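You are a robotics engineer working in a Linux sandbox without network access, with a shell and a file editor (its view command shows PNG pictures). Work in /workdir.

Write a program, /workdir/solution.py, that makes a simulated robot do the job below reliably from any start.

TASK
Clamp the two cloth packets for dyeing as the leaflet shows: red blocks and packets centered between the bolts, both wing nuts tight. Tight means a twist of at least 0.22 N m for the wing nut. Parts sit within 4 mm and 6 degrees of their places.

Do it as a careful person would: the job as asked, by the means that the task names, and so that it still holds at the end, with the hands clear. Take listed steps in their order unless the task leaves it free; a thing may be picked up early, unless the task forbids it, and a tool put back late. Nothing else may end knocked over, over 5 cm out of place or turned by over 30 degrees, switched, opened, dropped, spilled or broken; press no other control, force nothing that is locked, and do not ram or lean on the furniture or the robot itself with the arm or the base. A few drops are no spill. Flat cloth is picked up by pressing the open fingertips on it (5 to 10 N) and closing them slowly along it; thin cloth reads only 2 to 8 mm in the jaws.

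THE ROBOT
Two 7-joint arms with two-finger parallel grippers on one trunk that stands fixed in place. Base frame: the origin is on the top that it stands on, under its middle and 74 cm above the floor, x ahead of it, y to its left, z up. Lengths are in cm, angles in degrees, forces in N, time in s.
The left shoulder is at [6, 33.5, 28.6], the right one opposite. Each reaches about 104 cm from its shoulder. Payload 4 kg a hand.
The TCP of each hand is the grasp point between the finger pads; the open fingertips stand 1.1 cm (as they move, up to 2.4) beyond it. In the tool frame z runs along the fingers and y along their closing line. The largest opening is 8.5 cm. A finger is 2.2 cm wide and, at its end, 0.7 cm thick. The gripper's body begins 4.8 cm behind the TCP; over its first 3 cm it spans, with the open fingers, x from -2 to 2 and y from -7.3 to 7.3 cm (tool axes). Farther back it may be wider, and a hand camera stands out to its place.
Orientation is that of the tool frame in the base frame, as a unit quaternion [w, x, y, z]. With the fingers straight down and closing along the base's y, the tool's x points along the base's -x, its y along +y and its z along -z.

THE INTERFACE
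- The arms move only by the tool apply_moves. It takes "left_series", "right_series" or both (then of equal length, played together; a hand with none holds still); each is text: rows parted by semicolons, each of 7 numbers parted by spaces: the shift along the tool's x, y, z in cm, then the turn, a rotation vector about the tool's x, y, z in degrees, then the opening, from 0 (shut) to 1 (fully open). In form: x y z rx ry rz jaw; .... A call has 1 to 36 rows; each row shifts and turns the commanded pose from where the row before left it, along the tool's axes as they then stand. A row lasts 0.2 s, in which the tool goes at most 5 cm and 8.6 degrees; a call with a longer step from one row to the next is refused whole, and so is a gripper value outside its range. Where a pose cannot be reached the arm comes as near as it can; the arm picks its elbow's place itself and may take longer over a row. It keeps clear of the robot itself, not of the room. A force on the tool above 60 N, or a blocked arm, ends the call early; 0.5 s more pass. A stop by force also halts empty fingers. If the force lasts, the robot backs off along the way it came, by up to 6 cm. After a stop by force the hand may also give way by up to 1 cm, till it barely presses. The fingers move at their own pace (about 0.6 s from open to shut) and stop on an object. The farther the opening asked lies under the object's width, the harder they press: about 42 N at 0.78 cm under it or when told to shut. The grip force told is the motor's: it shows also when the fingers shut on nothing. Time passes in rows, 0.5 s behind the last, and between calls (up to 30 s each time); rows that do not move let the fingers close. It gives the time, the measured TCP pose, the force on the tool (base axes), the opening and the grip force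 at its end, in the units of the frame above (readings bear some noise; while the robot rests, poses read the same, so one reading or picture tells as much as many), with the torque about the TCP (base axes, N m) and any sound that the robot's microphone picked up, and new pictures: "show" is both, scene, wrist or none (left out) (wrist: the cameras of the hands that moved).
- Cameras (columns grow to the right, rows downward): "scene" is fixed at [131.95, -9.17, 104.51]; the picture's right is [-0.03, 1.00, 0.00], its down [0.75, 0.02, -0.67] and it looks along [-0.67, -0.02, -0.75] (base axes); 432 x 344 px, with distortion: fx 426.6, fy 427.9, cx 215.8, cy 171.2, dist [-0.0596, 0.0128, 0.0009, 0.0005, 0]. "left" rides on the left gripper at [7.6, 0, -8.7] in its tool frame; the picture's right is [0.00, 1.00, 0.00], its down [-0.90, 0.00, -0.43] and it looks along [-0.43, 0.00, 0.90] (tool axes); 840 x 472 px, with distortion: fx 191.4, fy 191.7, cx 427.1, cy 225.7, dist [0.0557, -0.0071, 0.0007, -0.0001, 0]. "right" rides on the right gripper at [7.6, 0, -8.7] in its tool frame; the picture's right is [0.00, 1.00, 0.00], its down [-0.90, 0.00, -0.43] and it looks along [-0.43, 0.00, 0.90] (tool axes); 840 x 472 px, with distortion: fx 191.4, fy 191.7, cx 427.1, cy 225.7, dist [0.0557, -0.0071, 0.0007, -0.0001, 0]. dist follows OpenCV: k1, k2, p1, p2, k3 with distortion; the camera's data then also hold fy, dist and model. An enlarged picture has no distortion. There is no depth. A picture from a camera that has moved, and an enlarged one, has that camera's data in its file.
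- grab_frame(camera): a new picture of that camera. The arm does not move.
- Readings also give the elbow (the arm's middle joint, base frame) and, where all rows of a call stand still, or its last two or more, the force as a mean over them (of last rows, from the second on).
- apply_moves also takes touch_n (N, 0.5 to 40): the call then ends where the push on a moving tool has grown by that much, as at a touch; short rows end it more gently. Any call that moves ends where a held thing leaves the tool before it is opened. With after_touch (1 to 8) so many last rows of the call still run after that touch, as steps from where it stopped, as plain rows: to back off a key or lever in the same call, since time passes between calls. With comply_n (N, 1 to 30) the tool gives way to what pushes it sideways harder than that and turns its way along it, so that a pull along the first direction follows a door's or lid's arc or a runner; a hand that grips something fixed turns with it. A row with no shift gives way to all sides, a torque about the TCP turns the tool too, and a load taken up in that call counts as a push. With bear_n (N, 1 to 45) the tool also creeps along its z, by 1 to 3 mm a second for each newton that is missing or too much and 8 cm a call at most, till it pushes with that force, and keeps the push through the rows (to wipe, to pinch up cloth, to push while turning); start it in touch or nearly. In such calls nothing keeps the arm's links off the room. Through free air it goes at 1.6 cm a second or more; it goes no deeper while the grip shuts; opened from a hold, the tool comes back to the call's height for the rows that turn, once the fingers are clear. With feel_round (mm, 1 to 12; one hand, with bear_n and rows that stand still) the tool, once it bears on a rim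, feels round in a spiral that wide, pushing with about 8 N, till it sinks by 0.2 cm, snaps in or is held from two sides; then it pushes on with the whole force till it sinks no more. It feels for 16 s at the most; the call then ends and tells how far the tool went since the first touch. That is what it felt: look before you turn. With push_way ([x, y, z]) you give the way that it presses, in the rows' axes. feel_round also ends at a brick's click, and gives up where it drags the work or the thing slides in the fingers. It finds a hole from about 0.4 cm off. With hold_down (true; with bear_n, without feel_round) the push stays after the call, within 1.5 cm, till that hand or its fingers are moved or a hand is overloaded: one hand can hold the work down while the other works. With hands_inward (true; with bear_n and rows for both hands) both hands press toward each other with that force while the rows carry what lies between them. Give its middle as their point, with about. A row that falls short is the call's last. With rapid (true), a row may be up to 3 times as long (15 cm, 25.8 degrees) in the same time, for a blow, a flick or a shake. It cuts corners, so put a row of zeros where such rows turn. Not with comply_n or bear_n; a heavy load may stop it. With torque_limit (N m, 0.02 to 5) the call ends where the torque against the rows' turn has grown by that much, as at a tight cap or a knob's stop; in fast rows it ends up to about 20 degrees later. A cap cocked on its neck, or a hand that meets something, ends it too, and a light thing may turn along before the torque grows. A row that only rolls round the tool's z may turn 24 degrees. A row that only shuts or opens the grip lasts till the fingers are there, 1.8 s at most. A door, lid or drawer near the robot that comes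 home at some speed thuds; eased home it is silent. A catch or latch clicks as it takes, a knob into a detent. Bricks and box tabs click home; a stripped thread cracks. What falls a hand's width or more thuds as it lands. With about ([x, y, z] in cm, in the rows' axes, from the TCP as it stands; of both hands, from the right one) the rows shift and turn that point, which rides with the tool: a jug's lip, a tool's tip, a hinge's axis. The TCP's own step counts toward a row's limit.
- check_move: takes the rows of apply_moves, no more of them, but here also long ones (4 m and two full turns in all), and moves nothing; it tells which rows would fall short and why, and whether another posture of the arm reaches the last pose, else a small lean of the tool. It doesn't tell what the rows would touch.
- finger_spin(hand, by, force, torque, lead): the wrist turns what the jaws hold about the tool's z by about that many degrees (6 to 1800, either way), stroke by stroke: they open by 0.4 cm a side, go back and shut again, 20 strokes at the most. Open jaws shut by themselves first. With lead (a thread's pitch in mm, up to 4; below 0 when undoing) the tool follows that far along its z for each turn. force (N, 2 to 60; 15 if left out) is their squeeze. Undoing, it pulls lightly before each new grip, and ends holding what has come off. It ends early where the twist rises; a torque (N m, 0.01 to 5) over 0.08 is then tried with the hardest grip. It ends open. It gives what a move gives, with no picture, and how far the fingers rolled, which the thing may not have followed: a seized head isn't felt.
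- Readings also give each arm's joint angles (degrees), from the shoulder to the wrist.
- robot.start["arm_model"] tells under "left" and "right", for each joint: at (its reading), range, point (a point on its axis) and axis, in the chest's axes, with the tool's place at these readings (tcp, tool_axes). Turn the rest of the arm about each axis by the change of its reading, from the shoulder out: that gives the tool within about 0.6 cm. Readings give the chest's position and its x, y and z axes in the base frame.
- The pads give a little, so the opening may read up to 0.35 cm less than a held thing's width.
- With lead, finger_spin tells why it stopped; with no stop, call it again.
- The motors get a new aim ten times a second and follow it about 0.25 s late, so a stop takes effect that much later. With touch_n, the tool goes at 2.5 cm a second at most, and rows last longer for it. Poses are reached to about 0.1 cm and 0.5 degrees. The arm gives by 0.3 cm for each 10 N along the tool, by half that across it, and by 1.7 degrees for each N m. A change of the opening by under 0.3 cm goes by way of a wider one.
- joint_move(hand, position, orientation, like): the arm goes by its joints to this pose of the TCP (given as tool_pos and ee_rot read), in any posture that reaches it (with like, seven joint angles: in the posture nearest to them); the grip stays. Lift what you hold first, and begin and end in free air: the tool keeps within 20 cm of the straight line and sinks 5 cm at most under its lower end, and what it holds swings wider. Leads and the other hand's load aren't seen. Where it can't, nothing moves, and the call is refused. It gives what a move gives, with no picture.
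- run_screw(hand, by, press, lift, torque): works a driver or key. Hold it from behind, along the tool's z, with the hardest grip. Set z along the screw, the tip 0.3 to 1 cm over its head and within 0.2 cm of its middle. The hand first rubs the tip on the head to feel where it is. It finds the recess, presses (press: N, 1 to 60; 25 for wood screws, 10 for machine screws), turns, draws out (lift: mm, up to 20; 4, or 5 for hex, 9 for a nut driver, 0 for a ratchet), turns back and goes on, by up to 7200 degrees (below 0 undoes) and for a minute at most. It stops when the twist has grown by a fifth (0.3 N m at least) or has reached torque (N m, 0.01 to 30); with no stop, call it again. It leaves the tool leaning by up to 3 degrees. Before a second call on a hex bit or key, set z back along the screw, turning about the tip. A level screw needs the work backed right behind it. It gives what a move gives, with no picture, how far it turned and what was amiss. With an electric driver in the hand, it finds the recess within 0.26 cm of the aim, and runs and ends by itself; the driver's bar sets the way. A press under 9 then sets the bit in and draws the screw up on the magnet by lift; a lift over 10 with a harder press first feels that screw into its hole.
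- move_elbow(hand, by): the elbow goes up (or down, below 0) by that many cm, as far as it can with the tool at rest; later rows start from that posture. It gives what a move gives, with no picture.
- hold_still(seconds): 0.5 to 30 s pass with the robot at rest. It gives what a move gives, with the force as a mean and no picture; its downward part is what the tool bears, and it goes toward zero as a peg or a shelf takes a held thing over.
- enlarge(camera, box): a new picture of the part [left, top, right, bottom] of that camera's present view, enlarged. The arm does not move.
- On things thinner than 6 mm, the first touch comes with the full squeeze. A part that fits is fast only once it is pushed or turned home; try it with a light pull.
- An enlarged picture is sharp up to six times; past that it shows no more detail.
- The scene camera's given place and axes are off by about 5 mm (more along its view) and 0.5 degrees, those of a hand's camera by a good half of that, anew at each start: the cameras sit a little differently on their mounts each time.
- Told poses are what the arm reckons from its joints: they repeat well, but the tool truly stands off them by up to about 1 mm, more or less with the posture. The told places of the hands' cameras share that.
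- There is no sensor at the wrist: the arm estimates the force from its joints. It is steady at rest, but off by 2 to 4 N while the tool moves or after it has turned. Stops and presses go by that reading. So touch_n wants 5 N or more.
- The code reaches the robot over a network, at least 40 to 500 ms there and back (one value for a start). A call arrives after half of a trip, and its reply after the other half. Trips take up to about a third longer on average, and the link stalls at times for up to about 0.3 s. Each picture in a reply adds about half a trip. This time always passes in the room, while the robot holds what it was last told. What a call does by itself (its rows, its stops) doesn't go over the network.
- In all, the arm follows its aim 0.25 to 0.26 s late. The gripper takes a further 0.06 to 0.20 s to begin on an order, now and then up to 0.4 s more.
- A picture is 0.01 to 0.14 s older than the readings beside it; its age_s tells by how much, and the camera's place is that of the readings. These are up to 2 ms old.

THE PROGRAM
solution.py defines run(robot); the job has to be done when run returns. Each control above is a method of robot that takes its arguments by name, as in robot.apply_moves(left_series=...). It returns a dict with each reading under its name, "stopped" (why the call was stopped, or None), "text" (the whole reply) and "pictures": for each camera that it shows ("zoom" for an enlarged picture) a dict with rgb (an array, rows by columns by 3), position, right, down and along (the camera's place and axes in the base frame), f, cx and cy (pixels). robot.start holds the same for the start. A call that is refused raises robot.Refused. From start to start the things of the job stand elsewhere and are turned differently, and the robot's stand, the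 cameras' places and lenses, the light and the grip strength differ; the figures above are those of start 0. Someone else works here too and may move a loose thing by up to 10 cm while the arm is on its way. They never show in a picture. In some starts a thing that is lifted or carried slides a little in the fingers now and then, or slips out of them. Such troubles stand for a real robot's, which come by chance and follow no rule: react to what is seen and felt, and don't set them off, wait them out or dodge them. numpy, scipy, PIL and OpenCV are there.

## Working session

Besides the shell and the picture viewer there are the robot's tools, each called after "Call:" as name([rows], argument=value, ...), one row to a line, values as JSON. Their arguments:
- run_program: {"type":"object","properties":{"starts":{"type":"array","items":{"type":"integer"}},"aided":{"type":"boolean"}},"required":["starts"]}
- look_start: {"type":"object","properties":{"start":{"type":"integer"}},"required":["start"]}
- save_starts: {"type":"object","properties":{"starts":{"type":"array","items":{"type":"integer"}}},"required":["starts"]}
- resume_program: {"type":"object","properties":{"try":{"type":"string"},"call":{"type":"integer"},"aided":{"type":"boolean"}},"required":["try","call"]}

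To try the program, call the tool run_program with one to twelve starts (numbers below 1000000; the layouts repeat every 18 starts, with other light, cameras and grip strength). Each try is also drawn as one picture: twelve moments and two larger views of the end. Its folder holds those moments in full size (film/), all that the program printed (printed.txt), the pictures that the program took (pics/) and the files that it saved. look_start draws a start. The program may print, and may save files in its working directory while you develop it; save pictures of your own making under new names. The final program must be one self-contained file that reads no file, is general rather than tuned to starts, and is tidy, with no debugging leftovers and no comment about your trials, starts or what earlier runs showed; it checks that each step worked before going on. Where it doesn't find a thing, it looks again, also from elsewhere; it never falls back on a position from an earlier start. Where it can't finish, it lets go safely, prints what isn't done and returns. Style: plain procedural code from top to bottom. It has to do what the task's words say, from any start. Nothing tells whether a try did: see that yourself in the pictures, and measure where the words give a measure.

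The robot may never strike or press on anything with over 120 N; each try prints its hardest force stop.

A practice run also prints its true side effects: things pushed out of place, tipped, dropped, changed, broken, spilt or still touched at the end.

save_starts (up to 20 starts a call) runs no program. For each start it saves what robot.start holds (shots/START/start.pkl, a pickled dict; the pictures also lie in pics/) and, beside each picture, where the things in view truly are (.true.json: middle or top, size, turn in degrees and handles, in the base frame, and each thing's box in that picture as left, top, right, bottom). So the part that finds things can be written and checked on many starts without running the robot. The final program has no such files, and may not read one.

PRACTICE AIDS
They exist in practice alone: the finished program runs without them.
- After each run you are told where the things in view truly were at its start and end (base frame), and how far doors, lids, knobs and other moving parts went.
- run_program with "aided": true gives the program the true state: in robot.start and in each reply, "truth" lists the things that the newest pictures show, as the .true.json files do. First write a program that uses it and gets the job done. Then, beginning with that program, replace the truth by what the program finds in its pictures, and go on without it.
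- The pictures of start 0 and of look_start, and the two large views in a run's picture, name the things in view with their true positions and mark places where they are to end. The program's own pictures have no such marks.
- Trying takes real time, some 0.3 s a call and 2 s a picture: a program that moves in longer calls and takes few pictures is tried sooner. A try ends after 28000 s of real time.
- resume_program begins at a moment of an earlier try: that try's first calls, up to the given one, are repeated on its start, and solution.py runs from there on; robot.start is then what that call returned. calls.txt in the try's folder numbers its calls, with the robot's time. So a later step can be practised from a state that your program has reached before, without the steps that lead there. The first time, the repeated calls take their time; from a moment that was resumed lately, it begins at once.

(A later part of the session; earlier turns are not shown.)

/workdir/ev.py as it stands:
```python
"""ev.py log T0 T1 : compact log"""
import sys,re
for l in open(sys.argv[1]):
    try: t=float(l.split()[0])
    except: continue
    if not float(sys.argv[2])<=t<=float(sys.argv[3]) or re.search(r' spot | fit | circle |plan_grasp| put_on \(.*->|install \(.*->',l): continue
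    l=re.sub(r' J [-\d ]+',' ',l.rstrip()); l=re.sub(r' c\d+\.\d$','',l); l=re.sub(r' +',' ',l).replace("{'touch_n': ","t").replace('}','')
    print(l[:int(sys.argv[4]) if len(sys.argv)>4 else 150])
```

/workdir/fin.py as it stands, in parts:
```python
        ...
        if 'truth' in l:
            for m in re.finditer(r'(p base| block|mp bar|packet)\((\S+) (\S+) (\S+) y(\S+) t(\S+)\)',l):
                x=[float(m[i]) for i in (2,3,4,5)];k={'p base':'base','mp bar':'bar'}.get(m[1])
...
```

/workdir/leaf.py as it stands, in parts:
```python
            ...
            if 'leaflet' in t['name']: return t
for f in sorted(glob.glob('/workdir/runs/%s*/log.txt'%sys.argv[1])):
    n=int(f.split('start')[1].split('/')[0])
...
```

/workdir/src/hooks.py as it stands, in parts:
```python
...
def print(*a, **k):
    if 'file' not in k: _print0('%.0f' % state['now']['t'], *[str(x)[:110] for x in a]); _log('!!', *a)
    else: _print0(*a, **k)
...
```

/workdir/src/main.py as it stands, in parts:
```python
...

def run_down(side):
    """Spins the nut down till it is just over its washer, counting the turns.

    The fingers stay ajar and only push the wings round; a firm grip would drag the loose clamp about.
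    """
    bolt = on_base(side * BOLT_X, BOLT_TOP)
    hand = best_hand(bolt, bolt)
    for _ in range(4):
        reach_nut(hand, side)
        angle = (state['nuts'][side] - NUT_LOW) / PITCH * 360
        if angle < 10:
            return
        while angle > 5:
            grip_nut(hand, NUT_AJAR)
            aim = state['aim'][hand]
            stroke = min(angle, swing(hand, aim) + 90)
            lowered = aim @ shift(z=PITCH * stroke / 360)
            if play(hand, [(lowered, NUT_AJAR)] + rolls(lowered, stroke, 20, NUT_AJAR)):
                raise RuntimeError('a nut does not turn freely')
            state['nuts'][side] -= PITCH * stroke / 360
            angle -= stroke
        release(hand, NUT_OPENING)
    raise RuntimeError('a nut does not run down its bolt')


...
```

```bash
cd /workdir; cat > hist.py <<'EOF'
"""hist.py RUN [T0]: offsets of the stack in the base's frame whenever they change by >= 0.1"""
import sys,re,glob,numpy as np
for d in sorted(glob.glob('/workdir/runs/'+sys.argv[1]+'*')):
    P={};last=None;stage='';callline=''
    print(d)
    for l in open(d+'/log.txt'):
        if '== ' in l and ('install' in l or 'run_down' in l or 'tighten' in l): stage=l.split('==')[1].strip()
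        if re.search(r'#\d+ ',l): callline=re.sub(r' +',' ',re.sub(r' F .*','',l.rstrip()))
        if ' truth ' in l:
            for m in re.finditer(r'(p base| block|mp bar|packet)\((\S+) (\S+) (\S+) y(\S+) t(\S+)\)',l):
                x=[float(m[i]) for i in (2,3,4,5)];k={'p base':'base','mp bar':'bar'}.get(m[1])
                if m[1]==' block': k='b0' if 3.7<x[2]<4.2 else 'b1' if 8.1<x[2]<8.7 else None
                if m[1]=='packet': k='p0' if 5.2<x[2]<5.6 else 'p1' if 6.8<x[2]<7.2 else None
                if k:P[k]=x
            if 'b1' in P and 'base' in P and 'bar' in P and P['bar'][2]<10:
                b=P['base']; o=np.array([np.array(P[k][:2])-b[:2] for k in ('b0','p0','p1','b1')]).mean(axis=0)
                cur=np.r_[o,b[:2]]
                if last is None or np.abs(cur-last)[:2].max()>0.085 or np.abs(cur-last)[2:].max()>0.15:
                    last=cur; print('  stack %.2f %.2f  base %.1f %.1f y%.0f pk y%.0f |'%(*o,*b[:2],b[3],P['p0'][3]),stage,'|',callline[:90])
EOF
python3 hist.py 035
```

```text
/workdir/runs/035_start402
  stack 0.08 0.00  base 47.0 2.5 y45 pk y45 | install (block 7.80 0) |  147.6 #81 r 21 {'touch_n': 6} D[47.01 2.39 10.18|h44.5 t0.2] w 4.61
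  stack 0.10 0.10  base 47.0 2.5 y45 pk y45 | install (nut 11.70 1) |  279.9 #163 l 13 {'touch_n': 6} D[52.68 8.09 14.20|h96.6 t0.4] w 1.45
  stack -0.00 0.13  base 47.2 2.4 y44 pk y44 | install (nut 11.70 1) |  286.8 #164 l 32 {'bear_n': 4} D[52.89 7.99 14.14|h-153.5 t0.6] w 1.45
  stack 0.02 0.03  base 47.2 2.5 y44 pk y43 | install (nut 11.70 -1) |  427.4 #221 l 32 {'bear_n': 4} D[41.47 -3.11 14.30|h-171.1 t0.3] w 1.45
  stack 0.07 0.13  base 47.1 2.4 y43 pk y43 | tighten (-1 60) |  557.5 #279 r 1 D[41.34 -3.06 13.77|h39.6 t0.2] w 5.45
  stack -0.03 0.13  base 47.2 2.4 y43 pk y43 | tighten (-1 60) |  563.8 #284 r 2 D[41.35 -3.08 13.76|h24.6 t0.2] w 5.37
  stack 0.07 0.13  base 47.2 2.4 y43 pk y43 | tighten (-1 120) |  816.2 #453 r 1 D[41.39 -3.13 13.74|h39.9 t0.1] w 1.45
/workdir/runs/035_start403
  stack 0.03 0.05  base 51.5 -5.0 y90 pk y90 | install (block 7.80 0) |  153.3 #87 r 20 {'touch_n': 6} D[51.51 -4.94 10.17|h90.0 t0.2] w 4.48
  stack 0.13 0.08  base 51.4 -4.9 y90 pk y90 | install (nut 11.70 1) |  286.9 #175 l 13 {'touch_n': 6} D[51.37 3.20 14.15|h91.9 t0.5] w 1.44
  stack 0.03 0.13  base 51.5 -4.9 y90 pk y89 | run_down (1) |  334.4 #193 l 10 D[51.42 2.98 14.19|h-124.1 t0.3] w 2.32
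  stack 0.08 0.25  base 51.6 -5.1 y89 pk y90 | install (nut 11.70 -1) |  433.7 #237 l 14 {'touch_n': 6} D[51.40 -13.07 14.21|h78.8 t0.3] w 1.44
  stack 0.08 0.15  base 51.6 -5.0 y89 pk y90 | install (nut 11.70 -1) |  440.6 #238 l 32 {'bear_n': 4} D[51.37 -13.06 14.15|h-171.1 t0.7] w 1.44
  stack -0.03 0.22  base 51.7 -5.1 y89 pk y89 | tighten (-1 120) |  708.3 #388 r 11 D[51.51 -13.10 13.78|h110.9 t0.2] w 1.44
/workdir/runs/035_start409
  stack 0.08 0.03  base 47.0 2.5 y45 pk y45 | install (block 7.80 0) |  185.3 #81 r 20 {'touch_n': 6} D[46.98 2.46 10.10|h44.8 t0.1] w 4.61
  stack -0.13 0.28  base 47.0 2.5 y45 pk y46 | install (nut 11.70 1) |  356.2 #161 l 13 {'touch_n': 6} D[52.64 8.20 14.17|h96.6 t0.3] w 1.44
  stack -0.18 0.22  base 47.2 2.6 y44 pk y45 | tighten (1 120) | 1010.6 #447 l 8 {'torque_limit': 0.9} D[52.97 8.10 13.80|h8.4 t0.5] w 1.56
```

```bash
cd /workdir; python3 ev.py runs/035_start409/log.txt 340 372 420 | cut -c1-420; echo; python3 ev.py runs/035_start403/log.txt 425 442 330;  python3 hist.py 026 | cut -c1-150 | grep -v 'tighten\|install (block'
```

```text
 340.5 #154 l 9 t8 D[69.62 19.42 3.64|h62.5 t0.3] w 3.17 F [0.1, 0.8, 0.8] Tz -0.02 
 342.2 #155 l 2 D[69.62 19.44 3.65|h62.5 t0.3] w 1.44 F [0.1, 0.8, 0.7] Tz -0.06 
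 343.9 #156 l 3 t10 D[69.65 19.40 4.65|h62.5 t0.3] w 1.44 F [-0.4, 0.4, -1.7] Tz -0.13 
 343.9 truth ng nut(69.7 19.4 3.1 y85.0 t0)
 345.3 #157 l 2 D[69.61 19.41 7.53|h62.5 t0.3] w 1.44 F [-0.7, -1.5, -2.2] Tz -0.17 
 345.3 truth ng nut(69.6 19.4 6.0 y85.0 t0)
 345.3 pick (left nut [69.65 19.41 1.10|h84.9 t0.0] view151) -> D[-0.00 0.00 2.55|h-22.5 t0.0] 
 345.3 == put_on (left nut 11.70 1)
 349.9 #158 l 18 D[53.28 3.93 15.47|h96.2 t0.4] w 1.44 F [-1.5, -0.8, -0.5] Tz -0.09 
 349.9 truth ng nut(53.3 3.9 14.0 y119.0 t0)
 349.9 measure_held (view159 nut [53.28 3.91 12.92|h118.7 t0.4]) -> [53.26 3.90 12.93|h118.7 t0.4] cmd [-0. 0.03 0.01 0. 0. -0.01] TRUE [53.3, 3.9, 14.0] y119.0 t0 z12.9
 349.9 fix_bolt (view159 1) -> True [46.97 2.53 1.10|h44.8 t0.0] TRUE [47.0, 2.5, 6.4] y45.0 t0 z1.1
 352.8 #160 l 5 D[52.68 8.20 14.92|h96.6 t0.3] w 1.44 F [0.2, -1.8, 0.8] Tz -0.11 
 352.8 truth ng nut(52.7 8.2 13.4 y119.0 t0)
 356.2 #161 l 13 t6 D[52.64 8.20 14.17|h96.6 t0.3] w 1.44 F [-1.0, 1.0, 0.3] Tz 0.04 stopped in row 12 (left hand): the force on the tool changed by as much as was asked; the commanded pose now lies on the row's line, as far along as t
 356.2 truth block(46.8 2.9 8.4 y19.0 t0) mp bar(47.0 2.6 9.9 y45.0 t0) ng nut(52.7 8.2 12.7 y119.0 t0) packet(46.8 2.7 5.4 y46.0 t0) packet(46.8 2.9 7.0 y46.0 t0) washer(41.3 -3.1 10.8 y48.0 t0) washer(52.7 8.2 10.8 y69.0 t0)
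 363.6 #162 l 32 {'bear_n': 4 D[52.63 8.20 14.05|h-153.5 t0.5] w 1.44 F [-0.6, 0.0, 2.8] Tz 0.11 
 363.6 truth ng nut(52.7 8.2 12.6 y-131.0 t0) packet(46.8 2.8 7.0 y46.0 t0)
 365.3 #163 l 2 D[52.54 8.23 13.88|h-153.5 t0.5] w 5.35 F [-2.0, 0.6, -1.7] Tz 0.01 
 370.3 #164 l 20 D[45.92 11.84 17.74|h-28.5 t0.3] w 5.35 F [-0.6, 0.7, -2.4] Tz -0.02 
 370.3 measure (view165 nut [52.65 8.17 11.70|h44.8 t0.0] 0.90) -> [52.68 8.18 11.70|h49.2 t0.0] TRUE [52.7, 8.2, 12.6] y-131.0 t0 z11.5
 370.3 find_on_clamp (left nut 11.70 1) -> [52.68 8.18 11.70|h49.2 t0.0] 
 370.3 == run_down (1)

 428.1 #234 l 25 D[50.80 -17.13 15.76|h79.0 t0.5] w 1.44 F [-1.3, 0.3, -0.6] Tz 0.08 
 428.1 truth ng nut(50.9 -17.1 14.2 y102.0 t1)
 428.1 truth ng nut(50.9 -17.1 14.2 y102.0 t0)
 428.1 measure_held (view235 nut [50.81 -17.15 13.17|h101.5 t0.5]) -> [50.77 -17.22 13.07|h101.9 t0.5] cmd [-0.06 0.05 -0.1 0. 0. 0.43] TRUE [50.9, -17.1, 14.2] y102.0 t0 z13.1
 428.1 fix_bolt (view235 -1) -> True [51.36 -4.96 1.10|h90.1 t0.0] TRUE [51.5, -4.9, 6.4] y90.0 t0 z1.1
 430.0 #236 l 5 D[51.43 -12.86 15.17|h78.9 t0.2] w 1.44 F [-0.5, 0.3, -1.6] Tz 0.2 
 430.0 truth ng nut(51.5 -12.8 13.6 y102.0 t0)
 433.7 #237 l 14 t6 D[51.40 -13.07 14.21|h78.8 t0.3] w 1.44 F [1.8, -1.8, 0.9] Tz -0.07 stopped in row 14 (left hand): the force on the tool changed by as much as was asked; the commanded pose now lies on the row's line, as far along as t
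 433.7 truth block(51.7 -4.8 8.4 y18.0 t0) mp bar(51.6 -5.0 9.9 y-92.0 t0) ng nut(51.5 -13.0 12.7 y102.0 t0) ng nut(51.7 2.9 12.0 y-107.0 t0) p base(51.6 -5.1 6.4 y89.0 t0) packet(51.7 -4.9 7.0 y90.0 t0) packet(51.7 -4.8 5.4 y90.0 t0) washer(51.4 -13.0 10.8 y47.0 t0) washer(51.8 2.9 10.8 y128.0 t0)
 440.6 #238 l 32 {'bear_n': 4 D[51.37 -13.06 14.15|h-171.1 t0.7] w 1.44 F [0.4, -0.7, 4.3] Tz 0.02 
 440.6 truth ng nut(51.5 -13.0 12.6 y-148.0 t0) ng nut(51.8 3.0 12.0 y-107.0 t0) p base(51.6 -5.0 6.4 y89.0 t0)
/workdir/runs/026_start380
  stack 0.13 0.08  base 51.5 -4.9 y90 pk y89 | run_down (1) |  348.4 #182 l 11 D[51.54 3.09 14.32|h56.4 t0.3] w 1.44
  stack 0.03 0.05  base 51.6 -4.9 y89 pk y89 | run_down (1) |  359.5 #185 l 10 D[51.73 3.18 14.22|h-124.0 t0.6] w 1.44
  stack 0.15 0.10  base 51.5 -5.1 y90 pk y89 | run_down (-1) |  533.4 #249 l 11 D[51.45 -13.01 13.95|h44.5 t0.2] w 1.44
  stack 0.15 0.00  base 51.5 -5.0 y89 pk y89 | run_down (-1) |  536.7 #250 l 11 D[51.50 -13.02 13.91|h-135.7 t0.2] w 1.44
  stack 0.05 0.00  base 51.6 -5.0 y89 pk y90 | run_down (-1) |  544.7 #252 l 11 D[51.50 -13.02 13.84|h-135.8 t0.1] w 1.44
/workdir/runs/026_start381
  stack -0.03 0.12  base 46.6 -9.9 y90 pk y-90 | install (nut 11.70 1) |  308.1 #163 l 32 {'bear_n': 4} D[46.63 -1.92 14.20|h-166.7 t0.3] w 1.43
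  stack 0.08 0.03  base 46.5 -9.8 y90 pk y-90 | run_down (1) |  326.5 #173 l 9 D[46.54 -1.85 14.28|h-131.2 t0.1] w 1.43
  stack -0.03 0.03  base 46.6 -9.8 y90 pk y-90 | run_down (1) |  331.3 #174 l 11 D[46.59 -1.95 14.31|h49.0 t0.2] w 1.43
  stack 0.00 0.12  base 46.6 -9.9 y89 pk y-91 | run_down (1) |  357.4 #181 l 11 D[46.66 -1.80 14.10|h-130.8 t0.2] w 1.43
  stack 0.08 -0.12  base 46.5 -9.8 y90 pk y-91 | install (nut 11.70 -1) |  454.6 #226 l 1 D[46.44 -18.02 18.02|h73.8 t0.2] w 1.43
  stack 0.10 -0.25  base 46.5 -9.8 y90 pk y-92 | install (nut 11.70 -1) |  502.4 #255 l 14 {'touch_n': 6} D[46.46 -18.01 14.44|h73.5 t0.1] w 1.43
  stack 0.05 -0.12  base 46.6 -10.0 y89 pk y-91 | run_down (-1) |  534.9 #268 l 10 D[46.55 -17.98 14.26|h-142.0 t0.1] w 1.43
/workdir/runs/026_start382
/workdir/runs/026_start383
  stack 0.12 -0.05  base 54.1 -16.6 y135 pk y-45 | install (washer 10.70 1) |  265.5 #138 r 7 D[41.67 -14.53 17.94|h27.7 t0.2] w 3.83
  stack 0.08 0.05  base 54.1 -16.6 y135 pk y-45 | install (nut 11.70 1) |  327.6 #173 r 32 {'bear_n': 4} D[48.45 -10.78 14.09|h-97.5 t0.1] w 1.44
  stack 0.03 -0.00  base 54.0 -16.4 y134 pk y-46 | run_down (1) |  345.4 #184 r 9 D[48.36 -10.71 14.33|h-62.3 t0.3] w 1.44
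  stack 0.02 0.05  base 54.2 -16.8 y134 pk y-46 | run_down (1) |  353.5 #186 r 11 D[48.43 -10.78 14.27|h-62.3 t0.5] w 1.44
  stack 0.03 -0.00  base 53.9 -16.4 y133 pk y-47 | run_down (1) |  361.2 #188 r 11 D[48.44 -10.76 14.20|h-62.4 t0.3] w 1.44
  stack 0.08 0.00  base 54.1 -16.8 y133 pk y-47 | run_down (1) |  368.9 #190 r 11 D[48.47 -10.68 14.16|h-62.2 t0.4] w 1.44
  stack 0.03 0.10  base 53.9 -16.7 y133 pk y-47 | run_down (1) |  376.9 #192 r 11 D[48.43 -10.92 14.13|h-62.4 t0.1] w 1.44
  stack 0.08 0.00  base 54.0 -16.8 y133 pk y-47 | run_down (1) |  384.8 #194 r 11 D[48.49 -10.75 14.04|h-62.3 t0.6] w 1.44
  stack -0.08 0.10  base 54.0 -16.8 y133 pk y-47 | run_down (1) |  392.8 #196 r 11 D[48.40 -10.80 13.99|h-62.5 t0.1] w 1.44
  stack 0.08 0.05  base 53.9 -16.7 y132 pk y-48 | run_down (1) |  400.8 #198 r 11 D[48.45 -10.65 13.95|h-62.7 t0.3] w 1.44
/workdir/runs/026_start385
  stack 0.03 0.17  base 51.5 -5.1 y90 pk y90 | run_down (1) |  306.7 #170 l 10 D[51.62 2.91 14.31|h-123.9 t0.3] w 1.43
  stack 0.03 0.08  base 51.5 -5.0 y90 pk y90 | run_down (1) |  314.3 #172 l 10 D[51.54 2.87 14.33|h-124.1 t0.5] w 1.43
  stack 0.05 -0.05  base 51.5 -4.9 y89 pk y90 | run_down (1) |  371.1 #187 l 11 D[51.54 2.87 13.83|h56.2 t0.4] w 1.43
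  stack 0.05 0.05  base 51.6 -5.0 y89 pk y90 | install (nut 11.70 -1) |  409.2 #211 l 14 {'touch_n': 6} D[51.41 -13.11 14.19|h79.9 t0.4] w 1.43
  stack 0.00 -0.05  base 51.6 -4.9 y89 pk y90 | run_down (-1) |  439.9 #224 l 11 D[51.48 -13.02 14.32|h-135.8 t0.4] w 1.43
/workdir/runs/026_start386
  stack -0.10 0.10  base 51.4 -5.0 y90 pk y90 | install (bar 9.10 0) |  311.9 #150 l 10 D[65.14 0.93 6.39|h-106.8 t1.2] w 4.2
  stack -0.35 0.08  base 51.6 -4.9 y90 pk y89 | install (nut 11.70 1) |  533.9 #265 l 32 {'bear_n': 4} D[51.43 3.01 14.10|h-159.5 t1.4] w 1.44
  stack -0.28 0.20  base 51.6 -5.1 y89 pk y89 | run_down (1) |  560.6 #277 l 11 D[51.80 3.09 14.30|h-124.0 t1.4] w 1.44
  stack -0.25 0.05  base 51.6 -4.8 y89 pk y89 | run_down (1) |  568.5 #279 l 11 D[51.76 3.19 14.18|h-124.0 t1.1] w 1.44
  stack -0.20 0.10  base 51.5 -5.0 y89 pk y89 | run_down (1) |  576.5 #281 l 11 D[51.73 3.10 14.12|h-123.9 t1.2] w 1.44
  stack -0.25 0.12  base 51.6 -4.8 y88 pk y88 | run_down (1) |  584.2 #283 l 11 D[51.80 3.17 14.05|h-123.9 t1.3] w 1.44
  stack -0.22 0.27  base 51.5 -5.1 y88 pk y88 | run_down (1) |  592.4 #285 l 11 D[51.75 3.07 14.05|h-124.0 t1.3] w 1.44
  stack -0.22 0.42  base 51.5 -5.1 y89 pk y88 | run_down (1) |  600.3 #287 l 11 D[51.72 3.10 13.94|h-124.3 t1.3] w 1.44
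  stack -0.22 0.12  base 51.5 -4.8 y88 pk y88 | run_down (1) |  605.0 #288 l 11 D[51.68 3.02 13.97|h56.1 t1.0] w 1.44
  stack -0.25 0.15  base 51.5 -5.0 y88 pk y88 | run_down (1) |  608.1 #289 l 11 D[51.80 3.08 13.93|h-124.0 t1.2] w 1.44
  stack -0.15 0.15  base 51.6 -5.0 y88 pk y88 | install (nut 11.70 -1) |  702.8 #331 l 14 {'touch_n': 6} D[51.22 -13.03 14.20|h79.1 t0.8] w 1.44
/workdir/runs/026_start387
  stack 0.08 -0.10  base 46.9 2.6 y44 pk y43 | run_down (-1) |  477.7 #232 l 11 D[41.19 -3.02 14.10|h44.0 t0.1] w 1.44
/workdir/runs/026_start388
  stack -0.10 0.28  base 51.5 -4.9 y91 pk y93 | install (nut 11.70 1) |  293.6 #160 l 14 {'touch_n': 6} D[51.36 3.25 14.10|h90.8 t0.2] w 1.43
  stack -0.18 0.17  base 51.7 -4.8 y90 pk y92 | install (nut 11.70 1) |  300.6 #161 l 32 {'bear_n': 4} D[51.56 3.13 14.02|h-159.2 t0.1] w 1.43
  stack -0.22 0.08  base 51.8 -4.7 y89 pk y91 | run_down (1) |  336.6 #176 l 11 D[51.68 3.08 14.21|h56.1 t0.3] w 1.43
  stack -0.25 0.17  base 51.8 -4.8 y89 pk y91 | run_down (1) |  351.7 #180 l 11 D[51.75 3.10 14.08|h56.6 t0.1] w 1.43
  stack -0.15 0.17  base 51.7 -4.8 y89 pk y91 | run_down (1) |  362.5 #183 l 11 D[51.79 3.26 14.02|h-123.8 t0.1] w 1.43
  stack -0.32 0.25  base 51.8 -4.8 y90 pk y92 | run_down (1) |  390.0 #190 l 11 D[51.75 3.13 13.78|h56.5 t0.0] w 1.43
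  stack -0.20 0.25  base 51.9 -4.8 y89 pk y91 | install (nut 11.70 -1) |  436.8 #213 l 32 {'bear_n': 4} D[51.62 -12.83 13.84|h-171.3 t0.1] w 1.43
  stack -0.15 0.35  base 51.9 -4.9 y89 pk y92 | run_down (-1) |  459.8 #227 l 11 D[51.75 -12.92 14.29|h44.8 t0.2] w 1.43
/workdir/runs/026_start390
/workdir/runs/026_start391
  stack 0.08 -0.00  base 47.1 2.7 y45 pk y45 | run_down (1) |  378.6 #188 l 2 D[52.65 8.18 13.78|h41.6 t0.1] w 1.43
  stack 0.08 0.10  base 47.0 2.6 y44 pk y45 | run_down (-1) |  463.8 #240 l 9 D[41.37 -2.90 14.32|h-136.5 t0.3] w 1.43
  stack -0.03 0.10  base 47.1 2.6 y44 pk y45 | run_down (-1) |  515.6 #254 l 10 D[41.33 -2.94 13.98|h-136.6 t0.5] w 1.43
/workdir/runs/026_start393
  stack 0.08 0.20  base 47.0 2.5 y46 pk y46 | install (nut 11.70 1) |  336.6 #174 l 14 {'touch_n': 6} D[52.62 8.28 14.17|h95.9 t0.1] w 1.43
  stack -0.03 0.20  base 47.1 2.5 y46 pk y46 | install (nut 11.70 1) |  343.7 #175 l 32 {'bear_n': 4} D[52.58 8.10 14.12|h-153.8 t0.3] w 1.43
  stack 0.08 0.12  base 47.0 2.6 y46 pk y46 | run_down (1) |  362.1 #186 l 9 D[52.64 8.22 14.37|h-118.6 t0.1] w 1.43
  stack -0.03 0.15  base 47.1 2.7 y45 pk y46 | run_down (1) |  409.9 #198 l 10 D[52.74 8.34 13.92|h-118.7 t0.4] w 1.43
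  stack 0.00 0.27  base 47.1 2.5 y46 pk y45 | run_down (-1) |  544.9 #255 l 11 D[41.56 -3.21 14.05|h44.3 t0.4] w 1.43
  stack -0.05 0.12  base 47.2 2.6 y45 pk y45 | run_down (-1) |  568.8 #261 l 11 D[41.54 -3.22 13.92|h44.0 t0.3] w 1.43
/workdir/runs/026_start394
  stack 3.03 -3.02  base 54.0 -16.6 y135 pk y134 | install (nut 11.70 1) |  361.3 #188 r 32 {'bear_n': 4} D[48.24 -10.97 14.18|h-97.9 t0.2] w 1.44
  stack 2.88 -2.95  base 54.1 -16.7 y135 pk y134 | run_down (1) |  387.0 #200 r 10 D[48.30 -10.88 14.32|h-62.3 t0.4] w 1.44
  stack 3.00 -3.00  base 53.9 -16.7 y135 pk y134 | run_down (1) |  410.5 #206 r 10 D[48.13 -10.94 14.11|h-62.4 t0.4] w 1.44
  stack 2.90 -2.90  base 54.0 -16.8 y135 pk y133 | install (nut 11.70 -1) |  502.2 #243 r 14 {'touch_n': 6} D[59.46 -22.38 14.20|h136.5 t0.1] w 1.44
  stack 3.00 -2.95  base 53.9 -16.8 y134 pk y133 | install (nut 11.70 -1) |  509.4 #244 r 32 {'bear_n': 4} D[59.43 -22.41 14.13|h-113.6 t0.2] w 1.44
  stack 2.98 -3.05  base 53.9 -16.7 y134 pk y133 | run_down (-1) |  534.8 #256 r 10 D[59.46 -22.42 14.35|h-78.6 t0.3] w 1.44
```

```bash
cd /workdir && ls && wc -l src/*.py && cat build.sh
```

```text
__pycache__
build.sh
c11.npy
dev
e.py
ed.py
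ev.py
fin.py
hist.py
j2.py
leaf.py
lst.py
lst2.py
mkexp.py
mkexp2.py
mont.py
nl.py
nz.py
pics
rp.py
runs
shots
solution.py
src
start0
t.py
t1.py
t10.py
t11.py
t12.py
t2.py
t3.py
t4.py
t5.py
t6.py
t7.py
t8.py
t9.py
tl.py
tw.py
view
   306 src/a_base.py
   301 src/b_vision.py
   763 src/c_task.py
    77 src/hooks.py
  1370 src/main.py
  2817 total
#!/bin/bash
cd /workdir; cat src/a_base.py src/b_vision.py src/c_task.py > src/main.py
if [ "$1" = dev ]; then cat src/main.py src/hooks.py $2 > solution.py; else cp src/main.py solution.py; fi
python3 -m py_compile solution.py && python3 -m pyflakes src/main.py 2>/dev/null; wc -l solution.py
```

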